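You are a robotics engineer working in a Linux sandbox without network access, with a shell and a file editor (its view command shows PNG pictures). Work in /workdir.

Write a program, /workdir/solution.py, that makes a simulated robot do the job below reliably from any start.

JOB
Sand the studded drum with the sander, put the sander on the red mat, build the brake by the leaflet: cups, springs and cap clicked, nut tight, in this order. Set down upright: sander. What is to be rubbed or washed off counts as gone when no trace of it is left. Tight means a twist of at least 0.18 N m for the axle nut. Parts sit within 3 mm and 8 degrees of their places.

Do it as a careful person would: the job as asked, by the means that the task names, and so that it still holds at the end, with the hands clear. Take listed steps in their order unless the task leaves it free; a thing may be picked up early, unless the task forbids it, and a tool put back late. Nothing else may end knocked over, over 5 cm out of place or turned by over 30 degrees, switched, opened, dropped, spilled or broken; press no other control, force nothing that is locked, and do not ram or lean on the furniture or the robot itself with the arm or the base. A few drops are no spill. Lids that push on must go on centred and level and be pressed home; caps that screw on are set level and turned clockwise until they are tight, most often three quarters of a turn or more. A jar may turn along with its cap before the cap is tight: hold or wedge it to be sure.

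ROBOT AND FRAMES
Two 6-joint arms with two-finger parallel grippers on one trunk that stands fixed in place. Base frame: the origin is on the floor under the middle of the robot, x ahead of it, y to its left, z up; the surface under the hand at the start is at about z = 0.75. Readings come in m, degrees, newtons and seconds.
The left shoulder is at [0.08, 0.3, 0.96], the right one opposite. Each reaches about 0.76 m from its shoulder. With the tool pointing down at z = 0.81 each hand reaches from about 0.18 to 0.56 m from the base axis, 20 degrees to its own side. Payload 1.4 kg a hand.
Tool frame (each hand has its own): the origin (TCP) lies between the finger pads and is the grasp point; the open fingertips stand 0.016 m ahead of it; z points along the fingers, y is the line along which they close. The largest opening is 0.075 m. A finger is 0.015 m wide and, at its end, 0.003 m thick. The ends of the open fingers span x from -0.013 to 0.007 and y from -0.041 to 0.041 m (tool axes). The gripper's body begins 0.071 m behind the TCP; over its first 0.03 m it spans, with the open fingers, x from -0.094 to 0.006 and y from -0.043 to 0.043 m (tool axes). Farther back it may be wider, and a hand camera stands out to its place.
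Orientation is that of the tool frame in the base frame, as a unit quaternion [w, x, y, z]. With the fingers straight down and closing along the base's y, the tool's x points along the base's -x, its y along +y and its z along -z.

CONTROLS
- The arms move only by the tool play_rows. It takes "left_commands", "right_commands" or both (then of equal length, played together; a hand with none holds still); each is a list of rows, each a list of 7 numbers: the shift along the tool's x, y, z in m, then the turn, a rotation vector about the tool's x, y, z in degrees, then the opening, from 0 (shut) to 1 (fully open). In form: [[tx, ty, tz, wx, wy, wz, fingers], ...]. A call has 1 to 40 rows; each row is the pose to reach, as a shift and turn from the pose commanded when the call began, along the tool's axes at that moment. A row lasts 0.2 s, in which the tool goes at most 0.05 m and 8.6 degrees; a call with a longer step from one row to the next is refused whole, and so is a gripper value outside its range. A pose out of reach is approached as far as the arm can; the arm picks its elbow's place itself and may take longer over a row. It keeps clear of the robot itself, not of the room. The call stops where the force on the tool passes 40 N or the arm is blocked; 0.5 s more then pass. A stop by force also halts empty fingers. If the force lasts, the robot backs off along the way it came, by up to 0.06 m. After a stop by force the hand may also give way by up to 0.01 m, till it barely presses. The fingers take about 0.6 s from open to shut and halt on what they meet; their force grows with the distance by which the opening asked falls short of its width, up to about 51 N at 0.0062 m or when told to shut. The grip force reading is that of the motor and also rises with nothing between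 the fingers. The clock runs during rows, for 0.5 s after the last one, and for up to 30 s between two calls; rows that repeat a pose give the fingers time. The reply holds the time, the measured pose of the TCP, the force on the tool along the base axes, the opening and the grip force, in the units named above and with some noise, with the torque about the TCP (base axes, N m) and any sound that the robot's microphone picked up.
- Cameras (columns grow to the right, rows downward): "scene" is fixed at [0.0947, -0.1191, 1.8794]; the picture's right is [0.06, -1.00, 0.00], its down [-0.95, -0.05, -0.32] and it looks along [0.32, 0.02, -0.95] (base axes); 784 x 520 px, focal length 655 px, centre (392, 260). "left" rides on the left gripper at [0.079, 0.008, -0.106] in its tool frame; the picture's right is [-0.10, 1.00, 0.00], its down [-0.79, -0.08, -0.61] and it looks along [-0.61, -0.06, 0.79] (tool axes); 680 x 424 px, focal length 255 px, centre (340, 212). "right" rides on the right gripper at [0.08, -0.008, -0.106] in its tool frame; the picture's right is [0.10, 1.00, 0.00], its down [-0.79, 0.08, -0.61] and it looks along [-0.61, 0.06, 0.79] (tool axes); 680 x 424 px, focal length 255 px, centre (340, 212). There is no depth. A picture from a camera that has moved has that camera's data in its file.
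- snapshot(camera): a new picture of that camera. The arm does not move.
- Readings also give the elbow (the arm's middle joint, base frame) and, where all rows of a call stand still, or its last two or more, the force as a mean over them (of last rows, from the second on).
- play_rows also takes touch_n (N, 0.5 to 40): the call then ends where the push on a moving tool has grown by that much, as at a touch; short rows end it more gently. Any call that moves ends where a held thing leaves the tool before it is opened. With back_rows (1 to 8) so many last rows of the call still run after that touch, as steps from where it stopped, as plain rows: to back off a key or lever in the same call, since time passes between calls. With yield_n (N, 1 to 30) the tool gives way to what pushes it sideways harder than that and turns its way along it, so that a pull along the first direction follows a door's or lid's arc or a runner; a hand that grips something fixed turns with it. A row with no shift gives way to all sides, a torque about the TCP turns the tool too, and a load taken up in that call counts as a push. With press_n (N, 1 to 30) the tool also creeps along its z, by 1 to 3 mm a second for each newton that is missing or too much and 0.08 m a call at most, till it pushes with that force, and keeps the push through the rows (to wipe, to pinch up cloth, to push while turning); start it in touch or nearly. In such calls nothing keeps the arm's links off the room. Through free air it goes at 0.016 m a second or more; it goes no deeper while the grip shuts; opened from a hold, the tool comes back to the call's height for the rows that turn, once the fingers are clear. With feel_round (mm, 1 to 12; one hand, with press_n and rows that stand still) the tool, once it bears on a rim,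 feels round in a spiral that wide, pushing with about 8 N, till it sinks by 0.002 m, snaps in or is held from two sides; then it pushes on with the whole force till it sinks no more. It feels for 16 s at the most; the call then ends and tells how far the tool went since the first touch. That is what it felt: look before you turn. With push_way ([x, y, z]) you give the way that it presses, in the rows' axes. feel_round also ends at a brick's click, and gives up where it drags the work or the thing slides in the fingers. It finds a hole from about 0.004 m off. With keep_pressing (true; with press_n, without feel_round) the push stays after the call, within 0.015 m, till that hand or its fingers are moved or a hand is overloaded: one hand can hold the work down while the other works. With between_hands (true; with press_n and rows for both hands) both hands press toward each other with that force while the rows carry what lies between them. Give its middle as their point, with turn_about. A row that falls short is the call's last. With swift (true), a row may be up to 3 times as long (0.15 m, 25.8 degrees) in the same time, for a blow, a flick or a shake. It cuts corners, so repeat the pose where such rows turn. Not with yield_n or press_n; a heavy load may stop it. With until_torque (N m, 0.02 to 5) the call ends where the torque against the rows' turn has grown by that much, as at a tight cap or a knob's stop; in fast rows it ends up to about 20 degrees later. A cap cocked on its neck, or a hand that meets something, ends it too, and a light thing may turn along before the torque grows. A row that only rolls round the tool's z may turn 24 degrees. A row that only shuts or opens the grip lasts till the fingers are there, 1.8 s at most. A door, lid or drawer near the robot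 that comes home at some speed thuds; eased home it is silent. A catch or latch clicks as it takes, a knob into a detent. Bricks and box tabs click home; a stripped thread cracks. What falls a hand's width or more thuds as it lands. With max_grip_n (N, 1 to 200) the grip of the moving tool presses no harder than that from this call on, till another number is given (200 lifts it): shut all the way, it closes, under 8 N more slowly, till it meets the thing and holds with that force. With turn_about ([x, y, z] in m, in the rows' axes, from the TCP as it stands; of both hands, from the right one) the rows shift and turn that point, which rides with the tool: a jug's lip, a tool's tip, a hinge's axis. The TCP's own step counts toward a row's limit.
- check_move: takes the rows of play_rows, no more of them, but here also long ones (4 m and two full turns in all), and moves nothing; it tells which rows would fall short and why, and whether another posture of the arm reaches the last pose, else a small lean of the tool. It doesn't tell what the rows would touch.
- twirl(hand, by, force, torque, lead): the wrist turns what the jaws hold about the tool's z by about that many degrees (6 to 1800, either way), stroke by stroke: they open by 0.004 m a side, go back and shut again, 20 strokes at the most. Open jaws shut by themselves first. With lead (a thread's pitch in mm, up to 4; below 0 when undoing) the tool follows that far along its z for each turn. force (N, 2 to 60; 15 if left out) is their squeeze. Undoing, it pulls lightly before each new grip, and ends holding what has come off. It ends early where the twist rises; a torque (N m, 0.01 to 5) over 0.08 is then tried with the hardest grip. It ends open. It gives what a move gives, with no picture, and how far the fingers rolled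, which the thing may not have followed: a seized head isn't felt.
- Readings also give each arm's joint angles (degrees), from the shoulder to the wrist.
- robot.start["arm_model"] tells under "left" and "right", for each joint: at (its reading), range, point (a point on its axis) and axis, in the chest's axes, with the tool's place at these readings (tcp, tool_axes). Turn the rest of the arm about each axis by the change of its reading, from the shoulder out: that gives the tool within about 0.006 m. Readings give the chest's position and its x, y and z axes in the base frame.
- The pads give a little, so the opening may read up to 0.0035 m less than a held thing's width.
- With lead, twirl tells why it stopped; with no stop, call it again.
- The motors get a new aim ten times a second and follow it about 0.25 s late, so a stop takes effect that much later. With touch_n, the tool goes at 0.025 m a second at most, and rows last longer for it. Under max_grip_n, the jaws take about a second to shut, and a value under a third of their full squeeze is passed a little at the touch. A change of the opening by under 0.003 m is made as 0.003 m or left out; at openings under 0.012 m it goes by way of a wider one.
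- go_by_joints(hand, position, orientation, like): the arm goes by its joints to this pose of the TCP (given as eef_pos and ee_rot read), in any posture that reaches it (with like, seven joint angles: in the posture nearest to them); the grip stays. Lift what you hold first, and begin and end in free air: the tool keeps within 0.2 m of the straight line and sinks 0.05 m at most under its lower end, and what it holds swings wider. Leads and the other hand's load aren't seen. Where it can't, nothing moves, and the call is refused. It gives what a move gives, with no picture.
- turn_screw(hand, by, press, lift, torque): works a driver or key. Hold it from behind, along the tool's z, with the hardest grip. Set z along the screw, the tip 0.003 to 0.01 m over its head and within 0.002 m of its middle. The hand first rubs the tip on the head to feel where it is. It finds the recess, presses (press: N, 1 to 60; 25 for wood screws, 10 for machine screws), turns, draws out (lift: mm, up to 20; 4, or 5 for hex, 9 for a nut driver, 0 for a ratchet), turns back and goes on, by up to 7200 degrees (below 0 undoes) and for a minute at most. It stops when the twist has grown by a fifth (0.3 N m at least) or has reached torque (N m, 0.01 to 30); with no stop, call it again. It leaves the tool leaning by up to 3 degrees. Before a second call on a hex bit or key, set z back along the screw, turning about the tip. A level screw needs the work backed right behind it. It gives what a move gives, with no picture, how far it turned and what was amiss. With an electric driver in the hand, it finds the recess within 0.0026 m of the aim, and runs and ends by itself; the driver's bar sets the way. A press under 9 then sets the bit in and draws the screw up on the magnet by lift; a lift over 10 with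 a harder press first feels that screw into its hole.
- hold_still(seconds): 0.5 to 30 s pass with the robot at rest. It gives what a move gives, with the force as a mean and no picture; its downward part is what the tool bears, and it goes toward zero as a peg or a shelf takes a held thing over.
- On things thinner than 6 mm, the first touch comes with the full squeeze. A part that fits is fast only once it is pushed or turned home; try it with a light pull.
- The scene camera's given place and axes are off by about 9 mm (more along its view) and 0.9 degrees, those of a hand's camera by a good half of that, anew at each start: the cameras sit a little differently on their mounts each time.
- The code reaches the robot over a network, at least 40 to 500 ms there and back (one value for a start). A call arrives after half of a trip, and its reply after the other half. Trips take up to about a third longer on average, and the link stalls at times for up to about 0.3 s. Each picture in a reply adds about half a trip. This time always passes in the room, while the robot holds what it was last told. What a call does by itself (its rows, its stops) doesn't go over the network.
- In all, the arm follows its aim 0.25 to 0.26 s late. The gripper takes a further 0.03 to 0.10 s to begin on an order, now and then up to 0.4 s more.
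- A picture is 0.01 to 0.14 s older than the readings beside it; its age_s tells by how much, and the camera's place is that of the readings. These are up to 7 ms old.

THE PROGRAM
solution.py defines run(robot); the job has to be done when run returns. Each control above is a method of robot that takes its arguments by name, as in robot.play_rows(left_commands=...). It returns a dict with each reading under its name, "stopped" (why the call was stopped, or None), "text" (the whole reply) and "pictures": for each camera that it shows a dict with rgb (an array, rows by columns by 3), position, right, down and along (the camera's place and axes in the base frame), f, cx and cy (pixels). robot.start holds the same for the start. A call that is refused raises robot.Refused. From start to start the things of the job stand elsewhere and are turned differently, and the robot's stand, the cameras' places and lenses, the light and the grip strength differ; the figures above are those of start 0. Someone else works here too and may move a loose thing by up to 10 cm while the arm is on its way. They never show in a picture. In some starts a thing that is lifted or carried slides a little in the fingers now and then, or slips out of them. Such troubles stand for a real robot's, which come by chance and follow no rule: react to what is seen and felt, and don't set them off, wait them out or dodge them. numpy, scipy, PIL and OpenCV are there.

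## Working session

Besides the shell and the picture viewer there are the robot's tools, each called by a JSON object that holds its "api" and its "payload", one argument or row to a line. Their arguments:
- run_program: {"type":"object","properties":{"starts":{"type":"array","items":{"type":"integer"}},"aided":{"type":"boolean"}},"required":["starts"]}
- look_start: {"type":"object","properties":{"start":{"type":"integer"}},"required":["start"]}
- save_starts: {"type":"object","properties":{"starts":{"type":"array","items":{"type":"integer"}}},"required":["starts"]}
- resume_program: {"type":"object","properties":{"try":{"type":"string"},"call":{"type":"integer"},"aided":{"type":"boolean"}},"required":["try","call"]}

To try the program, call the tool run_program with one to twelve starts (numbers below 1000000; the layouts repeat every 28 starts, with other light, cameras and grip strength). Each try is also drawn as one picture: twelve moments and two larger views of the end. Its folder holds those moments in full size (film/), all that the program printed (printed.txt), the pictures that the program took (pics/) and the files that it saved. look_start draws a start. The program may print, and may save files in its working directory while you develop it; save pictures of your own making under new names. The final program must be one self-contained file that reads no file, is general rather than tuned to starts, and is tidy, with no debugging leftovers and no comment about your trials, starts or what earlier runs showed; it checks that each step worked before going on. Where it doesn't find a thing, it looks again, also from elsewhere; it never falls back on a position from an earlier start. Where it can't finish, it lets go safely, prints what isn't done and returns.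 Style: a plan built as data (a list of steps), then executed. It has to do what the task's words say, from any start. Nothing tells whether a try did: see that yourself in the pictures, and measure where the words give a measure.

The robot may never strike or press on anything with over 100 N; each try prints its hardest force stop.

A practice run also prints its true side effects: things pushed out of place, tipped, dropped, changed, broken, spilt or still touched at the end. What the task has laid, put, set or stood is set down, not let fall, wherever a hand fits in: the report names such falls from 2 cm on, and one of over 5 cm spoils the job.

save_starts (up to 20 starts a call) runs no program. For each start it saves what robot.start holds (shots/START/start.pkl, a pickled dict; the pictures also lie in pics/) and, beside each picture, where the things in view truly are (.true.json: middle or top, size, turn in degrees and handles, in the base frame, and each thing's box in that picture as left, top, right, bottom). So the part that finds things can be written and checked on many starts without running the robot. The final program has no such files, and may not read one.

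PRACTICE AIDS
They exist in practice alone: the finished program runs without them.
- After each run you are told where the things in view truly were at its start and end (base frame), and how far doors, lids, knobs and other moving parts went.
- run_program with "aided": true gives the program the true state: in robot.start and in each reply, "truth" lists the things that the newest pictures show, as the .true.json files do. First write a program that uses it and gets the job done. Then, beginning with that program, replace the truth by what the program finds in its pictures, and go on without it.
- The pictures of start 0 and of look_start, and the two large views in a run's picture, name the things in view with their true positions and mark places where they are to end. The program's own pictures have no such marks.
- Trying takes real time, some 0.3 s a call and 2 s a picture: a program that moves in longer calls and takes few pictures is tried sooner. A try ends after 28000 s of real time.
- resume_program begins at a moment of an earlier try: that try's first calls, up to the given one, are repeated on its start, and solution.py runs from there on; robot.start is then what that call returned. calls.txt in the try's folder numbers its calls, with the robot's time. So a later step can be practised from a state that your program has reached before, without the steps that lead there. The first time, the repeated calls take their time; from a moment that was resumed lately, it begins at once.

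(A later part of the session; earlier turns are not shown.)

```bash
cd /workdir && cat src/a_base.py src/b_shape.py src/c_fit.py
```

```text
import functools
import itertools
from dataclasses import dataclass, field

import cv2
import numpy as np
from scipy import ndimage
from scipy.optimize import least_squares, linear_sum_assignment
from scipy.spatial import Delaunay, cKDTree
from scipy.spatial.transform import Rotation

# ---------------------------------------------------------------------------------------------
# Poses. Lengths are in mm, angles in degrees; z = 0 is the bench top.
# ---------------------------------------------------------------------------------------------

BENCH = np.array([0.0, 0.0, 750.0])
UP = np.array([0.0, 0.0, 1.0])


def unit(v):
    v = np.asarray(v, float)
    return v / np.maximum(np.linalg.norm(v, axis=-1, keepdims=True), 1e-12)


def shift(x=0.0, y=0.0, z=0.0):
    pose = np.eye(4)
    pose[:3, 3] = x, y, z
    return pose


def turn(rotvec):
    pose = np.eye(4)
    pose[:3, :3] = Rotation.from_rotvec(rotvec, degrees=True).as_matrix()
    return pose


def _axis_turn(i, j, angle):
    pose = np.eye(4)
    pose[i, i] = pose[j, j] = np.cos(np.radians(angle))
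    pose[j, i] = np.sin(np.radians(angle))
    pose[i, j] = -pose[j, i]
    return pose


def rx(angle):
    return _axis_turn(1, 2, angle)


def ry(angle):
    return _axis_turn(2, 0, angle)


def rz(angle):
    return _axis_turn(0, 1, angle)


def inv(pose):
    out = np.eye(4)
    out[:3, :3] = pose[:3, :3].T
    out[:3, 3] = -pose[:3, :3].T @ pose[:3, 3]
    return out


def apply(pose, points):
    return np.asarray(points, float) @ pose[:3, :3].T + pose[:3, 3]


def step_pose(step):
    """The pose made of a shift (first three numbers) and a rotation vector (last three)."""
    pose = turn(step[3:])
    pose[:3, 3] = step[:3]
    return pose


def pose_step(pose):
    return np.r_[pose[:3, 3], Rotation.from_matrix(pose[:3, :3]).as_rotvec(degrees=True)]


def adjoint(pose):
    """Maps a small step of a frame, in its own axes, to the same motion in the outer axes."""
    out = np.zeros((6, 6))
    out[:3, :3] = out[3:, 3:] = pose[:3, :3]
    out[:3, 3:] = np.radians(np.cross(pose[:3, 3], pose[:3, :3].T).T)
    return out


def heading(v):
    return float(np.degrees(np.arctan2(v[1], v[0])))


def wrap(angle, period=360.0):
    return (angle + period / 2) % period - period / 2


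def lean(pose):
    """The angle between a pose's z and the vertical."""
    return float(np.degrees(np.arccos(np.clip(pose[2, 2], -1, 1))))


def arc(radius, first, last, count, centre=(0.0, 0.0)):
    angles = np.radians(np.linspace(first, last, count))
    return np.c_[np.cos(angles), np.sin(angles)] * radius + centre


def ring(radius, count=16, centre=(0.0, 0.0)):
    return arc(radius, 0, 360, count + 1, centre)[:-1]


def box(x0, x1, y0, y1):
    return np.array([[x0, y0], [x1, y0], [x1, y1], [x0, y1]], float)


# ---------------------------------------------------------------------------------------------
# Shapes: triangles that hide things, and sampled edges that can be matched to a picture.
# ---------------------------------------------------------------------------------------------


GREY = (-0.8, -0.4, 1.2)
BLACK = (-0.8, -0.4, 0.8)
OLIVE = (-1.8, 2.1, -0.2)
GOLD = (-0.8, 1.8, -1.0)
BRASS = (-0.7, 1.4, -0.3)
STEEL = (-1.0, 0.3, 1.0)
RED = (0.7, -0.9, 0.1)
YELLOW = (0.2, 0.7, -0.9)
RUST = (0.8, 0.0, -1.0)
CREAM = (0.1, 0.4, 0.0)
PALE = (0.3, 0.3, -0.1)


@dataclass
class Shape:
    faces: np.ndarray     # triangles
    points: np.ndarray    # samples on the edges
    tangents: np.ndarray
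    normals: np.ndarray   # of the two faces that meet at each sample
    marks: np.ndarray     # matched 0: never, 1: as an outline, 2: also as a crease, 3: as the edge of a bright top
    cues: np.ndarray      # the mix of red, green and blue that is higher inside the outline

    def __add__(self, other):
        return Shape(*(np.concatenate(pair) for pair in zip(vars(self).values(), vars(other).values())))

    def placed(self, pose):
        spin = pose[:3, :3].T
        return Shape(apply(pose, self.faces), apply(pose, self.points), self.tangents @ spin,
                     self.normals @ spin, self.marks, self.cues)

    def edges(self, eye):
        """Which samples are on an edge that shows from the eye, if nothing hides them."""
        facing = np.einsum("nkj,nj->nk", self.normals, eye - self.points) > 0
        return np.flatnonzero(np.where(self.marks >= 2, facing.any(1), facing[:, 0] != facing[:, 1]))


def build_shape(faces, edges, cue, spacing):
    """edges: rows of (start, end, normal, normal, mark)."""
    points, tangents, normals, marks = [], [], [], []
    for start, end, first, second, mark in edges:
        if mark:
            count = max(1, round(np.linalg.norm(end - start) / spacing))
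            points += list(start + np.outer((np.arange(count) + 0.5) / count, end - start))
            tangents += [end - start] * count
            normals += [[first, second]] * count
            marks += [mark] * count
    return Shape(np.reshape(faces, (-1, 3, 3)), np.reshape(points, (-1, 3)), unit(np.reshape(tangents, (-1, 3))),
                 np.reshape(normals, (-1, 2, 3)), np.array(marks), np.tile(cue, (len(marks), 1)))


def lathe(profile, cue, count=48, spacing=2.0):
    """A turned body. profile: (radius, height, mark) with the material on the left of the way."""
    plan = np.array([p[:2] for p in profile], float)
    marks = [p[2] for p in profile]
    along = unit(np.diff(plan, axis=0))
    outward = np.c_[along[:, 1], -along[:, 0]]

    def spun(rows, angles):
        return np.stack(np.broadcast_arrays(np.outer(rows[:, 0], np.cos(angles)),
                                            np.outer(rows[:, 0], np.sin(angles)), rows[:, 1:]), -1)

    angles = np.linspace(0, 2 * np.pi, count + 1)
    grid = spun(plan, angles)
    normal = spun(outward, angles + np.pi / count)
    edges = []
    for i, j in itertools.product(range(len(plan)), range(count)):
        if plan[i, 0] > 0:
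            edges.append((grid[i, j], grid[i, j + 1], normal[max(i - 1, 0), j],
                          normal[min(i, len(along) - 1), j], marks[i]))
        if i < len(along) and along[i, 1] > 0.3 and abs(plan[i + 1, 1] - plan[i, 1]) > 1.5:
            edges.append((grid[i, j], grid[i + 1, j], normal[i, j - 1 if j else count - 1], normal[i, j], 1))
    coarse = grid[:, ::count // (12 if plan[:, 0].max() < 15 else 24)]
    a, b, c, d = coarse[:-1, :-1], coarse[:-1, 1:], coarse[1:, 1:], coarse[1:, :-1]
    return build_shape(np.stack([np.stack([a, b, c], -2), np.stack([a, c, d], -2)]), edges, cue, spacing)


def prism(outline, low, high, cue, holes=(), marks=(2, 2), spacing=2.0):
    """An upright prism over a counter-clockwise outline; marks: of its lower and upper edges."""
    outline = np.asarray(outline, float)
    faces, edges = [], []
    for loop in [outline] + [np.asarray(hole, float)[::-1] for hole in holes]:
        below, above = (np.c_[loop, np.full(len(loop), z)] for z in (low, high))
        sides = np.cross(unit(np.roll(below, -1, 0) - below), UP)
        for j in range(len(loop)):
            k = (j + 1) % len(loop)
            sharp = sides[j] @ sides[j - 1] < 0.7
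            edges += [(below[j], below[k], sides[j], -UP, marks[0]), (above[j], above[k], sides[j], UP, marks[1]),
                      (below[j], above[j], sides[j], sides[j - 1], (2 if sharp else 1) * (high - low > 4))]
            faces += [[below[j], below[k], above[k]], [below[j], above[k], above[j]]]
    for corners in outline[Delaunay(outline).simplices]:
        if cv2.pointPolygonTest(outline.astype(np.float32), tuple(corners.mean(0)), False) > 0:
            faces += [np.c_[corners, np.full(3, high)], np.c_[corners[::-1], np.full(3, low)]]
    return build_shape(faces, edges, cue, spacing)


def loft(sections, cue, marks=(1, 1, 1, 1), ends=(1, 1), spacing=2.0):
    """A body through counter-clockwise sections, lowest first; marks: of the edges along it."""
    grid = np.asarray(sections, float)
    a, b, c, d = grid[:-1], np.roll(grid[:-1], -1, 1), np.roll(grid[1:], -1, 1), grid[1:]
    normal = unit(np.cross(c - a, d - b))
    caps = [unit(np.cross(end[1] - end[0], end[2] - end[1])) for end in (grid[0, ::-1], grid[-1])]
    faces = list(np.stack([np.stack([a, b, c], -2), np.stack([a, c, d], -2)]).reshape(-1, 3, 3))
    edges = []
    for j in range(grid.shape[1]):
        edges += [(a[i, j], d[i, j], normal[i, j], normal[i, j - 1], marks[j]) for i in range(len(a))]
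        edges += [(a[0, j], b[0, j], normal[0, j], caps[0], ends[0]),
                  (d[-1, j], c[-1, j], normal[-1, j], caps[1], ends[1])]
        if j >= 2:
            faces += [grid[0, [0, j, j - 1]], grid[-1, [0, j - 1, j]]]
    return build_shape(faces, edges, cue, spacing)



def rod(start, end, radius, cue):
    way = np.subtract(end, start)
    length = np.linalg.norm(way)
    pose = shift(*start) @ rz(heading(way)) @ ry(np.degrees(np.arccos(way[2] / length)))
    return lathe([(0, 0, 0), (radius, 0, 0), (radius, length, 0), (0, length, 0)], cue, 24, 1.5).placed(pose)


def pin(radius, low, high, bevel, cue):
    return lathe([(0, low, 0), (radius, low, 1), (radius, high - bevel, 1), (radius - bevel, high, 1), (0, high, 0)],
                 cue, 24, 1.2)


def unmatched(shape):
    """The shape as something that only hides and stands in the way."""
    return Shape(shape.faces, *(values[:0] for values in list(vars(shape).values())[1:]))


def joined(*shapes):
    return functools.reduce(Shape.__add__, shapes)


# ---------------------------------------------------------------------------------------------
# Pictures, and the matching of shapes to the edges in them.
# ---------------------------------------------------------------------------------------------

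NO_FACES = np.zeros((0, 3, 3))
COARSE = (5, 3, 2, 1.3, 0.9, 0.7)
FINE = (2, 1.3, 0.9, 0.7)


class Picture:
    """A picture with its lens; `told` is the camera's pose as the robot gives it."""

    def __init__(self, data):
        self.rgb = np.ascontiguousarray(data["rgb"])
        self.smooth = cv2.GaussianBlur(self.rgb.astype(np.float32), (0, 0), 0.6)
        self.focal, self.centre = data["f"], np.array([data["cx"] - 0.5, data["cy"] - 0.5])
        self.size = np.array(self.rgb.shape[1::-1])
        self.told = np.eye(4)
        self.told[:3, :3] = Rotation.from_matrix(np.c_[data["right"], data["down"], data["along"]]).as_matrix()
        self.told[:3, 3] = np.array(data["position"]) * 1000 - BENCH
        self.blind = np.zeros(self.rgb.shape[:2], np.uint8)

    def project(self, points):
        """Pixels of points that are given in the camera's frame."""
        return points[..., :2] / np.maximum(points[..., 2:], 1.0) * self.focal + self.centre

    def rays(self, pixels):
        flat = (np.asarray(pixels, float) - self.centre) / self.focal
        return np.concatenate([flat, np.ones_like(flat[..., :1])], -1)

    def open_at(self, pixels, margin=3):
        inside = (pixels > margin).all(-1) & (pixels < self.size - 1 - margin).all(-1)
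        column, row = np.moveaxis(np.clip(np.round(pixels), 0, self.size - 1).astype(int), -1, 0)
        return inside & (self.blind[row, column] == 0)

    def shows(self, points):
        return (points[..., 2] > 20) & self.open_at(self.project(points))

    def sample(self, pixels, image=None):
        grid = np.asarray(pixels, np.float32)
        return cv2.remap(self.smooth if image is None else image, grid[..., 0], grid[..., 1],
                         cv2.INTER_LINEAR, borderMode=cv2.BORDER_REPLICATE)


def hidden(points, faces, slack=2.0):
    """Which points lie behind one of the triangles; all in the camera's frame."""
    out = np.zeros(len(points), bool)
    if not len(points):
        return out
    spots = points[:, :2] / np.maximum(points[:, 2:], 1)
    corners = (faces[..., :2] / np.maximum(faces[..., 2:], 1)).transpose(1, 0, 2)
    faces = faces[((np.minimum.reduce(corners) < spots.max(0)) & (np.maximum.reduce(corners) > spots.min(0))).all(1)]
    normal = np.cross(faces[:, 1] - faces[:, 0], faces[:, 2] - faces[:, 0])
    offset = np.einsum("ij,ij->i", normal, faces[:, 0])
    front = offset < -1e-6
    faces, normal, offset = faces[front], normal[front], offset[front]
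    rays = unit(points).astype(np.float32)
    walls = unit(np.cross(faces, np.roll(faces, -1, 1))).astype(np.float32)
    i, j = np.nonzero((rays @ walls[:, 0].T <= 1e-7) & (rays @ walls[:, 1].T <= 1e-7) & (rays @ walls[:, 2].T <= 1e-7))
    depth = offset[j] / np.minimum(np.einsum("ij,ij->i", rays[i], normal[j]), -1e-9)
    out[i[depth < np.linalg.norm(points[i], axis=1) - slack]] = True
    return out


class Outline:
    """The edge samples of a shape that a picture shows. pose: the shape in the camera's frame."""

    def __init__(self, picture, shape, pose, others=NO_FACES):
        index = shape.edges(inv(pose)[:3, 3])
        index = index[picture.shows(apply(pose, shape.points[index]))]
        index = index[~hidden(apply(pose, shape.points[index]), apply(pose, shape.faces), 2.5)]
        points = apply(pose, shape.points[index])
        pixels = picture.project(points)
        along = picture.project(points + 0.1 * shape.tangents[index] @ pose[:3, :3].T) - pixels
        keep = np.linalg.norm(along, axis=1) * points[:, 2] > 0.02 * picture.focal
        along = unit(along)
        across = along[:, ::-1] * [1, -1]
        beside = picture.rays(pixels + np.multiply.outer([-1.5, 1.5], across)) * points[:, 2:]
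        keep &= ~hidden(beside.reshape(-1, 3), others).reshape(2, -1).any(0)
        self.picture, self.index = picture, index[keep]
        self.points, self.pixels = shape.points[self.index], pixels[keep]
        self.along, self.across = along[keep], across[keep]
        rays, normals = picture.rays(self.pixels), shape.normals[self.index]
        bright = shape.marks[self.index] == 3
        self.crease = (np.einsum("nkj,nj->nk", normals, rays @ pose[:3, :3]) < 0).all(1) & ~bright
        away = normals.sum(1) * np.where(bright[:, None], [1, 1, 0], 1) @ pose[:3, :3].T
        plane = np.cross(rays, np.c_[self.along, np.zeros(len(rays))])
        outward = np.sign(np.einsum("ij,ij->i", plane, away) * np.einsum("ij,ij->i", plane[:, :2], self.across))
        cues = shape.cues[self.index]
        self.cues = np.where(bright[:, None], PALE + cues / 2, cues) * outward[:, None]
        self.swell = outward * ~self.crease

    def contrast(self, change):
        """How much each change of colour across a sample looks like that sample's edge."""
        signed = np.maximum(np.einsum("nsc,nc->ns", change, self.cues), 0)
        plain = np.abs(change.mean(2))
        tint = np.linalg.norm(change - change.mean(2, keepdims=True), axis=2)
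        return np.where(self.crease[:, None], 0.35 * plain + 0.7 * tint, signed + 0.1 * plain)

    def search(self, reach):
        """Finds the picture's edges within reach across each sample."""
        steps = np.arange(-reach - 1.0, reach + 1.01, 0.5)
        self.offsets = self.strengths = np.zeros((0, 1))
        if len(self.index):
            line = self.pixels[:, None] + steps[:, None] * self.across[:, None]
            profile = sum(self.picture.sample(line + k * self.along[:, None]) for k in (-1.2, 0, 1.2)) / 3
            slope = self.contrast((profile[:, :-2] - profile[:, 2:]) * 120 / (profile.mean((1, 2), keepdims=True) + 20))
            before, peak, after = slope[:, :-2], slope[:, 1:-1], slope[:, 2:]
            crest = (peak > before) & (peak >= after) & (peak > 2)
            self.offsets = steps[2:-2] + 0.25 * (before - after) / np.minimum(before - 2 * peak + after, -1e-6) * crest
            self.strengths = crest * peak / (peak + 8) * 2 * peak / (slope.max(1, keepdims=True) + peak + 1e-6)
        return self

    def gaps(self, pose, points=None):
        moved = self.picture.project(apply(pose, self.points if points is None else points))
        return np.einsum("ij,ij->i", moved - self.pixels, self.across)

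    def targets(self, gaps, spread):
        """For each sample the offset that it is drawn to, and how much it counts."""
        belief = self.strengths * np.exp(-0.5 * ((self.offsets - gaps[:, None]) / spread) ** 2)
        total = belief.sum(1)
        return (belief * self.offsets).sum(1) / (total + 1e-12), total / (total + 0.15)

    def slopes(self, pose):
        """The change of each gap with a small step of the shape in its own frame, and with blur."""
        seen = apply(pose, self.points)
        pull = np.c_[self.across, -np.einsum("ij,ij->i", self.across, seen[:, :2]) / seen[:, 2]]
        pull = pull * self.picture.focal / seen[:, 2:] @ pose[:3, :3]
        return np.c_[pull, np.radians(np.cross(self.points, pull)), self.swell]

    def slide(self, reach, stride=2.0):
        """The shift in pixels at which the whole outline fits best, and how well."""
        if not len(self.index):
            return np.zeros(2), 0.0
        steps = np.arange(-reach, reach + 0.1, stride)
        shifts = np.stack(np.meshgrid(steps, steps), -1).reshape(-1, 2)
        image = cv2.GaussianBlur(self.picture.smooth, (0, 0), stride * 0.5)
        at = self.pixels[:, None] + shifts
        inner, outer = (self.picture.sample(at + k * stride * self.across[:, None], image) for k in (-1, 1))
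        slope = self.contrast((inner - outer) * 120 / ((inner + outer).mean(2, keepdims=True) / 2 + 20))
        scores = np.where(self.picture.open_at(at), slope / (slope + 15), 0.15).mean(0)
        return shifts[scores.argmax()], float(scores.max())
```

```bash
cd /workdir && cat src/d_kin.py src/e_belief.py
```

```text
# ---------------------------------------------------------------------------------------------
# The arms' kinematics. Joints: base, shoulder, elbow, wrist pitch, wrist swing, roll.
# ---------------------------------------------------------------------------------------------

SIDES = {"left": 1, "right": -1}
UPPER_ARM, FOREARM, FOREARM_BEND, WRIST = 264.0, 252.3, 13.78, 74.0
TCP_FROM_WRIST = np.array([44.0, 0.0, 166.4])
LINK_MASSES = {1: (1.2, (0, 0, 132)), 2: (0.8, (0, 0, 130)), 3: (0.4, (-20, 0, 50)), 4: (0.4, (0, 0, 20)),
               5: (0.7, (10, 0, 80))}


def shoulder(side):
    return np.array([60.0, 300.0 * SIDES[side], 210.0])


def link_poses(side, joints):
    """The poses of the six links, each with its origin on its joint's axis, and of the tool."""
    s = SIDES[side]
    steps = (shift(*shoulder(side)) @ rz(-s * joints[0]), shift(20) @ ry(joints[1]),
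             shift(z=UPPER_ARM) @ ry(joints[2] - FOREARM_BEND), shift(z=FOREARM) @ ry(joints[3] + FOREARM_BEND),
             shift(z=WRIST) @ rx(s * (90 - joints[4])), rz(-s * joints[5]), shift(*TCP_FROM_WRIST))
    return list(itertools.accumulate(steps, np.matmul))


def forward(side, joints):
    return link_poses(side, joints)[-1]


def inverse(side, pose):
    """The joint angles for a pose of the tool, elbow up; None where the arm is too short."""
    s = SIDES[side]
    wrist = apply(pose, -TCP_FROM_WRIST) - shoulder(side)
    base = heading(wrist)
    local = rz(-base) @ pose
    pitch = heading(local[[2, 0], 2]) % 360
    local = ry(-pitch) @ local
    swing = heading([local[2, 2], -local[1, 2]])
    roll = heading((rx(-swing) @ local)[:2, 0])
    out = np.hypot(*wrist[:2]) - 20 - WRIST * np.sin(np.radians(pitch))
    up = wrist[2] - WRIST * np.cos(np.radians(pitch))
    cosine = (out ** 2 + up ** 2 - UPPER_ARM ** 2 - FOREARM ** 2) / (2 * UPPER_ARM * FOREARM)
    if abs(cosine) > 1:
        return None
    upper = heading([up, out]) - heading([UPPER_ARM + FOREARM * cosine, FOREARM * np.sqrt(1 - cosine ** 2)])
    elbow = np.degrees(np.arccos(cosine)) + FOREARM_BEND
    return np.array([-s * base, upper, elbow, pitch - upper - elbow, 90 - s * swing, -s * roll])


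def screws(side, links):
    """Columns: the motion, in the base's axes, for one degree of each joint."""
    s = SIDES[side]
    axes = np.array([link[:3, k] * sign for link, k, sign in zip(links, (2, 1, 1, 1, 0, 2), (-s, 1, 1, 1, -s, -s))])
    return np.c_[np.radians(np.cross([link[:3, 3] for link in links[:6]], axes)), axes].T


def joint_torques(side, joints, force, point, torque=(0.0, 0.0, 0.0)):
    """What a force (N) at a point of the tool and a torque (N m) come to at the joints."""
    moment = np.cross(point, force) / 1000 + torque
    return screws(side, link_poses(side, joints)).T @ np.r_[np.degrees(force) / 1000, moment]


def weight_torques(side, joints):
    links = link_poses(side, joints)
    motions, torques = screws(side, links), np.zeros(6)
    for k, (mass, centre) in LINK_MASSES.items():
        force = -9.81 * mass * UP
        torques[:k + 1] += motions[:, :k + 1].T @ np.r_[np.degrees(force), np.cross(apply(links[k], centre), force)] / 1000
    return torques


# ---------------------------------------------------------------------------------------------
# Belief: one Gaussian over the arms' errors and the things' poses, sharpened by every picture.
# A frame is a function of the unknowns; it gives a pose and that pose's motion for each unknown.
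# ---------------------------------------------------------------------------------------------


class Belief:
    def __init__(self):
        self.mean, self.cov, self.blocks = np.zeros(0), np.zeros((0, 0)), {}

    def reset(self, key, sigma, mean=0.0):
        """Forgets a block of unknowns, or makes a new one."""
        if key not in self.blocks:
            self.blocks[key] = slice(len(self.mean), len(self.mean) + len(sigma))
            self.mean, self.cov = np.pad(self.mean, (0, len(sigma))), np.pad(self.cov, (0, len(sigma)))
        self.fade(key, np.zeros(len(sigma)), sigma)
        self.mean[self.blocks[key]] = mean

    def fade(self, key, kept, sigma):
        """Keeps a share of each unknown of a block and adds fresh doubt."""
        block = self.blocks[key]
        self.mean[block] *= kept
        self.cov[block] *= np.reshape(kept, (-1, 1))
        self.cov[:, block] *= kept
        self.cov[block, block] += np.diag(np.square(sigma))

    def stepped(self, x, key, outer, pose):
        """The frame at a pose within an outer one, moved by a block's step along the outer axes."""
        block, (parent, motion) = self.blocks[key], outer
        origin = parent @ shift(*pose[:3, 3] + x[block][:3])
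        motion = motion.copy()
        motion[:, block] += adjoint(origin)
        spin = pose.copy()
        spin[:3, 3] = 0
        return origin @ turn(x[block][3:]) @ spin, motion

    def fit(self, picture, camera, sights, hiders=NO_FACES, spreads=COARSE, start=None):
        """The belief as it would be after laying the sights on the picture."""
        x = (self.mean if start is None else start).copy()
        size = 7 * len(sights)
        doubt = np.diag(np.concatenate([sight.doubt for sight in sights]) ** 2)
        extra = np.zeros(size)
        for spread in spreads:
            poses, chain = self.relative(x, camera, sights)
            faces = [apply(pose, sight.shape.faces) for sight, pose in zip(sights, poses)]
            fixed = apply(inv(camera(self.mean)[0]), hiders)
            outlines = [Outline(picture, sight.shape, pose, np.concatenate([fixed] + faces[:k] + faces[k + 1:]))
                        .search(2 * spread + 1) for k, (sight, pose) in enumerate(zip(sights, poses))]
            prior = chain @ self.cov @ chain.T + doubt
            origin = chain @ (x - self.mean)
            all_slopes = [outline.slopes(pose) for outline, pose in zip(outlines, poses)]
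            for _ in range(4):
                steps = chain @ (x - self.mean) + extra
                weight, pull, scores = np.zeros((size, size)), np.zeros(size), []
                for k, (outline, slopes) in enumerate(zip(outlines, all_slopes)):
                    block = slice(7 * k, 7 * k + 7)
                    gaps = slopes @ (steps - origin)[block]
                    targets, weights = outline.targets(gaps, spread)
                    scores.append(weights.sum() / max(len(gaps), 1))
                    weights = weights / (1 + spread) ** 2 * 2
                    weight[block, block] = slopes.T @ (slopes * weights[:, None])
                    pull[block] = slopes.T @ (weights * (targets - gaps))
                gain = np.linalg.inv(np.eye(size) + weight @ prior)
                drive = gain @ (pull + weight @ steps)
                x, extra = self.mean + self.cov @ chain.T @ drive, doubt @ drive
        linked = self.cov @ chain.T
        cov = self.cov - linked @ gain @ weight @ linked.T
        return Fit(x, (cov + cov.T) / 2, scores, [len(outline.index) for outline in outlines],
                   float(np.sqrt(drive @ prior @ drive)))

    @staticmethod
    def relative(x, camera, sights):
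        eye, eye_motion = camera(x)
        poses, chain = [], np.zeros((len(sights), 7, len(x)))
        for k, sight in enumerate(sights):
            pose, motion = sight.frame(x)
            poses.append(inv(eye) @ pose)
            chain[k, :6] = adjoint(inv(pose)) @ (motion - eye_motion)
        return poses, chain.reshape(-1, len(x))

    def accept(self, fit):
        self.mean, self.cov = fit.mean, fit.cov


@dataclass
class Fit:
    mean: np.ndarray
    cov: np.ndarray
    scores: list      # for each sight, the share of its edge samples that met an edge
    counts: list      # for each sight, the number of its edge samples in view
    surprise: float   # how far the unknowns moved, in standard deviations


@dataclass
class Sight:
    """A shape that rides on a frame."""
    shape: Shape
    frame: object

    @property
    def doubt(self):
        """The error of the model itself, as a step and as a swell of the outline in pixels."""
        reach = np.ptp(self.shape.points, axis=0).max() / 2
        return np.r_[[0.12] * 3, [np.degrees(0.12 / reach)] * 3, 0.25]


class Thing:
    """A thing of some kind; it stands on the bench or rides on a holder (a hand or another thing)."""

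    def __init__(self, belief, kind, pose, sigma):
        self.belief, self.kind = belief, kind
        self.put(pose, sigma)

    def put(self, pose, sigma, holder=None):
        """Starts afresh from a pose within the holder, with doubts along and about the holder's axes."""
        self.base, self.holder = pose, holder
        self.belief.reset(self, sigma)

    def frame(self, x):
        outer = self.holder.frame(x) if self.holder else (np.eye(4), np.zeros((6, len(x))))
        return self.belief.stepped(x, self, outer, self.base)

    @property
    def pose(self):
        return self.frame(self.belief.mean)[0]

    @property
    def sight(self):
        return Sight(self.kind.shape, self.frame)
```

```bash
cd /workdir && cat src/f_parts.py src/g_hand.py
```

```text
# ---------------------------------------------------------------------------------------------
# The things of the job. The plate's x points from the anchor pins to the cylinder's pocket.
# ---------------------------------------------------------------------------------------------

DECK, COLLAR_TOP, SHOULDER_TOP, SPINDLE_TOP = 44.5, 70.5, 137.9, 156.4
ANCHOR, HOLD_DOWN, SPRING_HOLE, POCKET = (-55.2, 16.1), (0.1, 56.45), (37.0, 43.3), 56.0
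ANCHOR_TOP, HOLD_DOWN_TOP = 66.4, 68.7

PLATE_SHAPE = joined(
    lathe([(0, 36.3, 0), (100.45, 36.3, 1), (100.45, 45.3, 1), (97.55, 45.3, 3), (97.55, 38.2, 0), (71.8, 38.2, 0),
           (71.8, DECK, 0), (0, DECK, 0)], OLIVE, 96, 3),
    lathe([(0, DECK, 0), (14, DECK, 1), (14, COLLAR_TOP, 1), (9.93, COLLAR_TOP, 0), (9.93, SHOULDER_TOP - 1, 1),
           (8.93, SHOULDER_TOP, 1), (6.6, SHOULDER_TOP, 0), (6.6, SPINDLE_TOP - 1.5, 1), (5.1, SPINDLE_TOP, 1),
           (0, SPINDLE_TOP, 0)], GREY),
    *(pin(4.92, DECK, ANCHOR_TOP, 2, GREY).placed(shift(ANCHOR[0], s * ANCHOR[1])) for s in (1, -1)),
    *(pin(2.24, DECK, HOLD_DOWN_TOP, 1, GREY).placed(shift(HOLD_DOWN[0], s * HOLD_DOWN[1])) for s in (1, -1)),
    unmatched(prism(box(-75, 75, -75, 75), 0, 11, RED)))

CYLINDER_BOOT = lathe([(0, 13.1, 0), (9.45, 13.1, 0), (9.45, 16.55, 1), (6.95, 18.95, 1), (0, 18.95, 0)], BLACK)
CYLINDER_SHAPE = joined(
    joined(lathe([(0, -13.1, 0), (9.8, -13.1, 2), (10.85, -12.1, 1), (10.85, 12.1, 1), (9.8, 13.1, 2), (0, 13.1, 0)], STEEL),
           CYLINDER_BOOT, CYLINDER_BOOT.placed(rx(180))).placed(shift(z=16) @ ry(90)),
    prism(box(-11.75, 11.75, -9.6, 9.6), 0, 10.1, STEEL, marks=(1, 2)))

# The right shoe about the plate's axis, with z = 0 in the middle of its web; the left one is the same turned over.
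SHOE_SHAPE = joined(
    prism(np.r_[arc(66, 207.3, 333.7, 24), [(64.1, -20.3), (48.5, -20.3)], arc(45.3, 324.5, 215, 16),
                arc(10.4, 23.4, 203.9, 5, (-55, -15.7))], -1.4, 1.4, BLACK, [ring(5.37, 20, (-55, -15.7))], (1, 1), 1.5),
    prism(np.r_[arc(68.5, 207.3, 333.7, 24), arc(66, 333.7, 207.3, 24)], -14, 14, BLACK, marks=(1, 1)),
    prism(np.r_[arc(71.9, 211.8, 329.5, 24), arc(68.5, 329.5, 211.8, 24)], -13.5, 13.5, CREAM, marks=(1, 3))
).placed(shift(-0.07, -0.88) @ rz(-0.49))

CUP_SHAPE = lathe([(2.75, 0, 0), (8.5, 0, 0), (8.5, 1.8, 1), (6.3, 1.8, 0), (6.3, 10.2, 0), (8.5, 10.2, 0), (8.5, 12, 3),
                   (2.75, 12, 3), (2.75, 0, 0)], BRASS, 48, 1.5)

# The spring about its coil's middle, hooks down.
SPRING_HOOK = rod((24, 0, 0.2), (42.6, 0, -5.05), 1.3, RED) + rod((42.6, 0, -5.05), (43.3, 0, -13), 1.3, RED)
SPRING_SHAPE = joined(lathe([(0, -24, 0), (5.1, -24, 1), (5.1, 24, 1), (0, 24, 0)], RED).placed(ry(90)),
                      SPRING_HOOK, SPRING_HOOK.placed(rz(180)))

BEARING_SHAPE = lathe([(10.1, 0, 0), (21, 0, 0), (21, 12, 3), (18.45, 12, 3), (18.45, 11.4, 0), (13.15, 11.4, 0),
                       (13.15, 12, 3), (10.1, 12, 3), (10.1, 0, 0)], STEEL)
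SPACER_SHAPE = lathe([(10.3, 0, 0), (13.35, 0, 1), (13.35, 44, 2), (10.3, 44, 3), (10.3, 0, 0)], BLACK)
WASHER_SHAPE = lathe([(7.4, 0, 0), (16, 0, 0), (16, 3, 3), (7.4, 3, 3), (7.4, 0, 0)], STEEL)
NUT_SHAPE = prism(ring(12.6, 6), 0, 12, BRASS, [ring(7.2, 24)], (1, 3), 1.5)
CAP_SHAPE = lathe([(0, 0, 0), (29.5, 0, 0), (29.5, 7.3, 3), (24.85, 7.3, 0), (24.85, 25.4, 3), (20.5, 30, 1), (0, 30, 0)], STEEL)

CONE = np.array([(74.85, 45.1), (48.5, 66.8)])
DRUM_SHAPE = joined(
    unmatched(lathe([(0, 0, 0), (94, 0, 0), (94, 14, 0), (89, 36, 0), (*CONE[0], 0), (0, CONE[0, 1], 0)], STEEL)),
    lathe([(CONE[0, 0] + 0.5, CONE[0, 1], 0), (*CONE[0], 2), (*CONE[1], 2), (CONE[1, 0] - 0.5, CONE[1, 1], 0)], RUST, 96, 3),
    lathe([(*CONE[1], 0), (47.5, 66, 0), (27.8, 66, 0), (27.8, 95, 1), (26.8, 96, 2), (21.15, 96, 2), (21.15, 85.1, 0),
           (14.7, 85.1, 2), (14.7, 40, 0), (0, 40, 0)], STEEL),
    *(pin(4.6, 66, 87.4, 0.3, GOLD).placed(rz(angle) @ shift(38.05)) for angle in (45, 135, 225, 315)))

SANDER_SHAPE = (prism(box(-30, 30, -16, 16), 0, 15.1, BLACK, marks=(1, 1))
                + prism(box(-28.5, 28.5, -14, 14), 15.1, 36, YELLOW, marks=(2, 1)))
MAT_SHAPE = prism(box(-48, 48, -36, 36), 0, 5, RED, marks=(1, 1), spacing=3)


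RACK_SHAPE = joined(prism(box(-45, 45, -16, 16), 0, 10.7, CREAM),
                    *(prism(box(x - 2, x + 2, -16, 16), 10.7, 14, CREAM, marks=(0, 2)) for x in (-38, -22, 22, 38)))
STAND_SHAPE = prism(box(-22, 22, -20, 20), 0, 3, CREAM) + prism(box(-22, 22, -10, 10), 3, 12, CREAM, marks=(0, 2))


# ---------------------------------------------------------------------------------------------
# A hand: where it truly is, and how its soft, sticky joints are brought to a pose.
# ---------------------------------------------------------------------------------------------

FULL_OPENING = 75.0
JOINT_RANGE = np.array([[-140, -80, 24, -84, 8, -114], [165, 112, 170, 84, 172, 114]])
USUAL_TORQUES = np.array([0, 9, 5, 0.7, 0, 0])
PLAY = 0.18
ERROR_SIGMA = np.array([[1.0, 0.8, 0.8, 1.5, 1.8, 2.2],       # of the joints' zeros
                        [0.0, 0.03, 0.04, 0.15, 0.15, 0.2],   # of their bend under 1 N m
                        [0.04, 0.03, 0.02, 0.02, 0.04, 0.04]])  # of their backlash
ERROR_MEAN = np.array([[0.0] * 6, [0.0, 0.045, 0.03, 0.6, 0.7, 0.3], [0.16, 0.04, 0.0, 0.0, 0.07, 0.06]])
WOBBLE = np.array([0.05, 0.04, 0.05, 0.12, 0.12, 0.12])

# z; x of the edge on the camera's side and of the far edge; y of the inner and the outer face
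FINGER_SECTIONS = [(-49, 6.3, -67.1, 3.1, 23.4), (-39, 6.3, -56.2, 2.6, 19.3), (-27, 6.3, -44.4, 2.0, 14.3),
                   (-15, 6.3, -33.5, 1.5, 9.0), (-3, 6.2, -23.1, 0.95, 6.0), (7, 6.2, -14.6, 0.5, 4.5),
                   (14, 6.2, -8.6, 0.2, 3.2), (16, 5.5, -6.2, 0.3, 2.9), (17, 4.2, -4.1, 0.6, 2.3)]
FINGERS = {s: loft([[(x, s * y, z) for x, y in [(far, inner), (near, inner), (near, outer), (far, outer)][::s]]
                    for z, near, far, inner, outer in FINGER_SECTIONS], BLACK, ends=(0, 1)) for s in (1, -1)}
PALM = (prism(box(-95, 8, -66, 66), -84, -49, BLACK) + prism(box(-85, -10, -34, 34), -250, -84, BLACK)).faces


def read_pose(reply, side):
    pose = shift(*np.array(reply[f"{side}_eef_pos"]) * 1000 - BENCH)
    pose[:3, :3] = Rotation.from_quat(np.roll(reply[f"{side}_ee_rot"], -1)).as_matrix()
    return pose


class Gripper:
    """Where a hand, its fingers and its camera truly are, given the readings."""

    def __init__(self, belief, side, start):
        self.belief, self.side = belief, side
        self.mount = inv(read_pose(start, side)) @ Picture(start["pictures"][side]).told
        self.joints = np.delete(start[f"{side}_joint angles"], 2)
        self.slack = np.zeros(6)
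        belief.reset((side, "errors"), ERROR_SIGMA.ravel(), ERROR_MEAN.ravel())
        belief.reset((side, "wobble"), WOBBLE)
        belief.reset((side, "foot"), [4.0, 3.0, 2.0, 0.3, 0.5, 0.0])
        belief.reset((side, "mount"), [4.5, 3.5, 4.5, 0.3, 0.3, 0.3])
        belief.reset((side, "jaws"), [0.2])
        self.opening = FULL_OPENING
        self.weight, self.bears = 0.0, np.zeros(3)   # of the load, and where on the tool it hangs
        self.push = np.zeros(3)                      # the force that the tool is to put on what it touches
        self.read(start)

    def read(self, reply, way=()):
        """Takes in a reply; way: joint angles that the arm has passed since the last one."""
        joints = inverse(self.side, read_pose(reply, self.side))
        told = np.delete(reply[f"{self.side}_joint angles"], 2)
        if joints is None or np.abs(joints - told).max() > 0.5:
            joints = told
        steps = np.diff([self.joints, *way, joints], axis=0)
        for step in steps:
            self.slack = np.clip(self.slack + step / PLAY, -1, 1)
        kept = np.exp(-np.abs(steps).sum(0) / 12)
        self.belief.fade((self.side, "wobble"), kept, WOBBLE * np.sqrt(1 - kept ** 2))
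        opening = reply[f"{self.side}_opening"] * 1000
        if opening != self.opening:
            self.belief.reset((self.side, "jaws"), [0.1 if opening > FULL_OPENING - 0.5 else 0.4 if opening else 3.0])
        self.joints, self.opening = joints, opening
        self.force = np.array(reply[f"{self.side}_ft_force"])
        self.torque = np.array(reply[f"{self.side}_wrist_torque"])
        self.terms = self.error_terms(joints, self.slack)

    def burden(self, joints):
        """The torques on the joints from the load and from the push."""
        point = apply(forward(self.side, joints), self.bears)
        return joint_torques(self.side, joints, -self.weight * UP - self.push, point)

    def error_terms(self, joints, slack):
        torques = weight_torques(self.side, joints) + self.burden(joints) - USUAL_TORQUES
        return np.hstack([np.eye(6), np.diag(torques), -np.diag(slack)])

    def error(self, x):
        blocks = self.belief.blocks
        return self.terms @ x[blocks[self.side, "errors"]] + x[blocks[self.side, "wobble"]]

    def frame(self, x):
        links = link_poses(self.side, self.joints + self.error(x))
        motion, turns = np.zeros((6, len(x))), screws(self.side, links)
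        motion[:, self.belief.blocks[self.side, "errors"]] = turns @ self.terms
        motion[:, self.belief.blocks[self.side, "wobble"]] = turns
        motion[:, self.belief.blocks[self.side, "foot"]] = adjoint(shift(*shoulder(self.side)))
        return self.foot(x) @ links[-1], motion

    def foot(self, x):
        place = shift(*shoulder(self.side))
        return place @ step_pose(x[self.belief.blocks[self.side, "foot"]]) @ inv(place)

    def camera(self, x):
        return self.belief.stepped(x, (self.side, "mount"), self.frame(x), self.mount)

    def finger(self, sign, x):
        (pose, motion), block = self.frame(x), self.belief.blocks[self.side, "jaws"]
        motion[:3, block] = sign * pose[:3, 1:2] / 2
        return pose @ shift(y=sign * (self.opening + x[block][0]) / 2), motion

    @property
    def pose(self):
        return self.frame(self.belief.mean)[0]

    @property
    def eye(self):
        return self.camera(self.belief.mean)[0]

    @property
    def sights(self):
        return [Sight(shape, functools.partial(self.finger, sign)) for sign, shape in FINGERS.items()]


ROWS_PER_CALL, ROW_SHIFT, ROW_TURN = 40, 42.0, 7.5
FRICTION = np.array([0.35, 0.9, 0.6, 0.45, 0.45, 0.45])          # how far each joint trails its aim
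STIFFNESS = np.array([1.4, 1.4, 1.4, 0.175, 0.175, 0.175])       # N m for each degree that it trails


class Failed(Exception):
    """A step did not work."""


def reachable(joints, margin=0.0):
    return joints is not None and (joints > JOINT_RANGE[0] + margin).all() and (joints < JOINT_RANGE[1] - margin).all()


def between(first, second, share):
    """The pose that is a share of the way from one pose to another."""
    return first @ step_pose(share * pose_step(inv(first) @ second))


def row_count(first, second, pace):
    step = pose_step(inv(first) @ second)
    return max(np.linalg.norm(step[:3]) / min(pace, ROW_SHIFT), np.linalg.norm(step[3:]) / ROW_TURN)


class Hand(Gripper):
    def __init__(self, robot, belief, side):
        super().__init__(belief, side, robot.start)
        self.robot, self.aim, self.jaws, self.synced = robot, self.joints.copy(), FULL_OPENING, False
        self.ahead, self.bias, self.held = np.zeros(6), np.zeros(6), None

    def joints_for(self, pose):
        """The readings at which the tool is truly at a pose."""
        joints = inverse(self.side, inv(self.foot(self.belief.mean)) @ pose)
        if joints is None:
            raise Failed(f"the {self.side} arm is too short")
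        errors = self.belief.mean[self.belief.blocks[self.side, "errors"]]
        return joints - self.error(self.belief.mean) - (self.error_terms(joints, self.slack) - self.terms) @ errors

    def play(self, aims, jaws=None, **options):
        """Sends joint aims as rows, and tells why the robot stopped, if it did."""
        self.jaws = self.jaws if jaws is None else float(np.clip(jaws, 0, FULL_OPENING))
        rows = []
        for last, aim in zip([self.aim, *aims], aims):
            count = int(row_count(forward(self.side, last), forward(self.side, aim), ROW_SHIFT) / 1.05) + 1
            rows += list(np.linspace(last, aim, count + 1)[1:])
        for first in range(0, len(rows), ROWS_PER_CALL):
            batch = np.clip(rows[first:first + ROWS_PER_CALL], JOINT_RANGE[0] - 4, JOINT_RANGE[1] + 3)
            origin = inv(forward(self.side, self.aim))
            commands = [[*pose_step(origin @ forward(self.side, aim)) / [1e3, 1e3, 1e3, 1, 1, 1], self.jaws / FULL_OPENING]
                        for aim in batch]
            reply = self.robot.play_rows(**{f"{self.side}_commands": np.array(commands).tolist()}, **options)
            way = list(itertools.accumulate(batch, lambda q, aim: np.clip(q, aim - FRICTION, aim + FRICTION),
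                                            initial=self.joints))
            self.read(reply, way if not reply["stopped"] and np.abs(batch - self.aim).max() > 4 else ())
            self.aim, self.reply = batch[-1], reply
            trouble = reply["stopped"] or next((reply[key] for key in reply if "out of reach" in key), None)
            if trouble:
                self.aim, self.synced = self.joints.copy(), False
                return trouble
        return None

    def sync(self):
        """In free air: gives the robot an aim outright, as its own is unknown after a stop."""
        if not self.synced:
            pose = forward(self.side, self.aim)
            quaternion = np.roll(Rotation.from_matrix(pose[:3, :3]).as_quat(), 1)
            self.read(self.robot.go_by_joints(hand=self.side, position=((pose[:3, 3] + BENCH) / 1000).tolist(),
                                              orientation=quaternion.tolist(), like=np.insert(self.aim, 2, 0).tolist()))
            self.synced = True

    def lead(self, way):
        """Aims that draw the joints along a way: each runs ahead by its friction and by its burden."""
        aims = []
        for last, joints in zip([self.joints, *way], way):
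            self.ahead = np.clip(self.ahead + 6 * (joints - last), -FRICTION, FRICTION)
            aims.append(joints + self.ahead + self.bias - self.burden(joints) / STIFFNESS)
        return aims

    def follow(self, way, jaws=None, **options):
        return self.play(self.lead(way), jaws, **options)

    def line(self, goal, pace=ROW_SHIFT, start=None):
        """The joint readings along a straight line to a pose."""
        start = self.pose if start is None else start
        count = max(1, int(np.ceil(row_count(start, goal, pace))))
        return [self.joints_for(between(start, goal, k / count)) for k in range(1, count + 1)]

    def go(self, goal, pace=ROW_SHIFT, jaws=None, **options):
        return self.follow(self.line(goal, pace), jaws, **options)

    def settle(self, goal, point=(0, 0, 0), tolerance=(1.0, 1.0), tries=6):
        """Brings a point of the tool to where a pose has it, within tolerances sideways and in height."""
        for attempt in range(tries + 1):
            miss = apply(goal, point) - apply(self.pose, point)
            off = np.hypot(*miss[:2]) / tolerance[0], abs(miss[2]) / tolerance[1]
            if max(off) < 1 or attempt == tries:
                return max(off)
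            target = self.joints_for(goal)
            error = target - self.joints
            self.ahead = np.clip(np.where(error * self.ahead < 0, 0.4 * self.ahead, self.ahead) + 3 * error, -FRICTION, FRICTION)
            self.bias += np.where(np.abs(self.ahead) == FRICTION, 0.3 * error.clip(-1, 1), 0)
            self.play([target + self.ahead + self.bias - self.burden(target) / STIFFNESS])

    def snapshot(self):
        return Picture(self.robot.snapshot(camera=self.side)["pictures"][self.side])


def tool_pose(position, yaw, pitch, roll=0.0):
    """The fingers point down, then are raised by pitch towards the heading yaw."""
    return shift(*position) @ rz(yaw) @ ry(180 - pitch) @ rz(roll)
```

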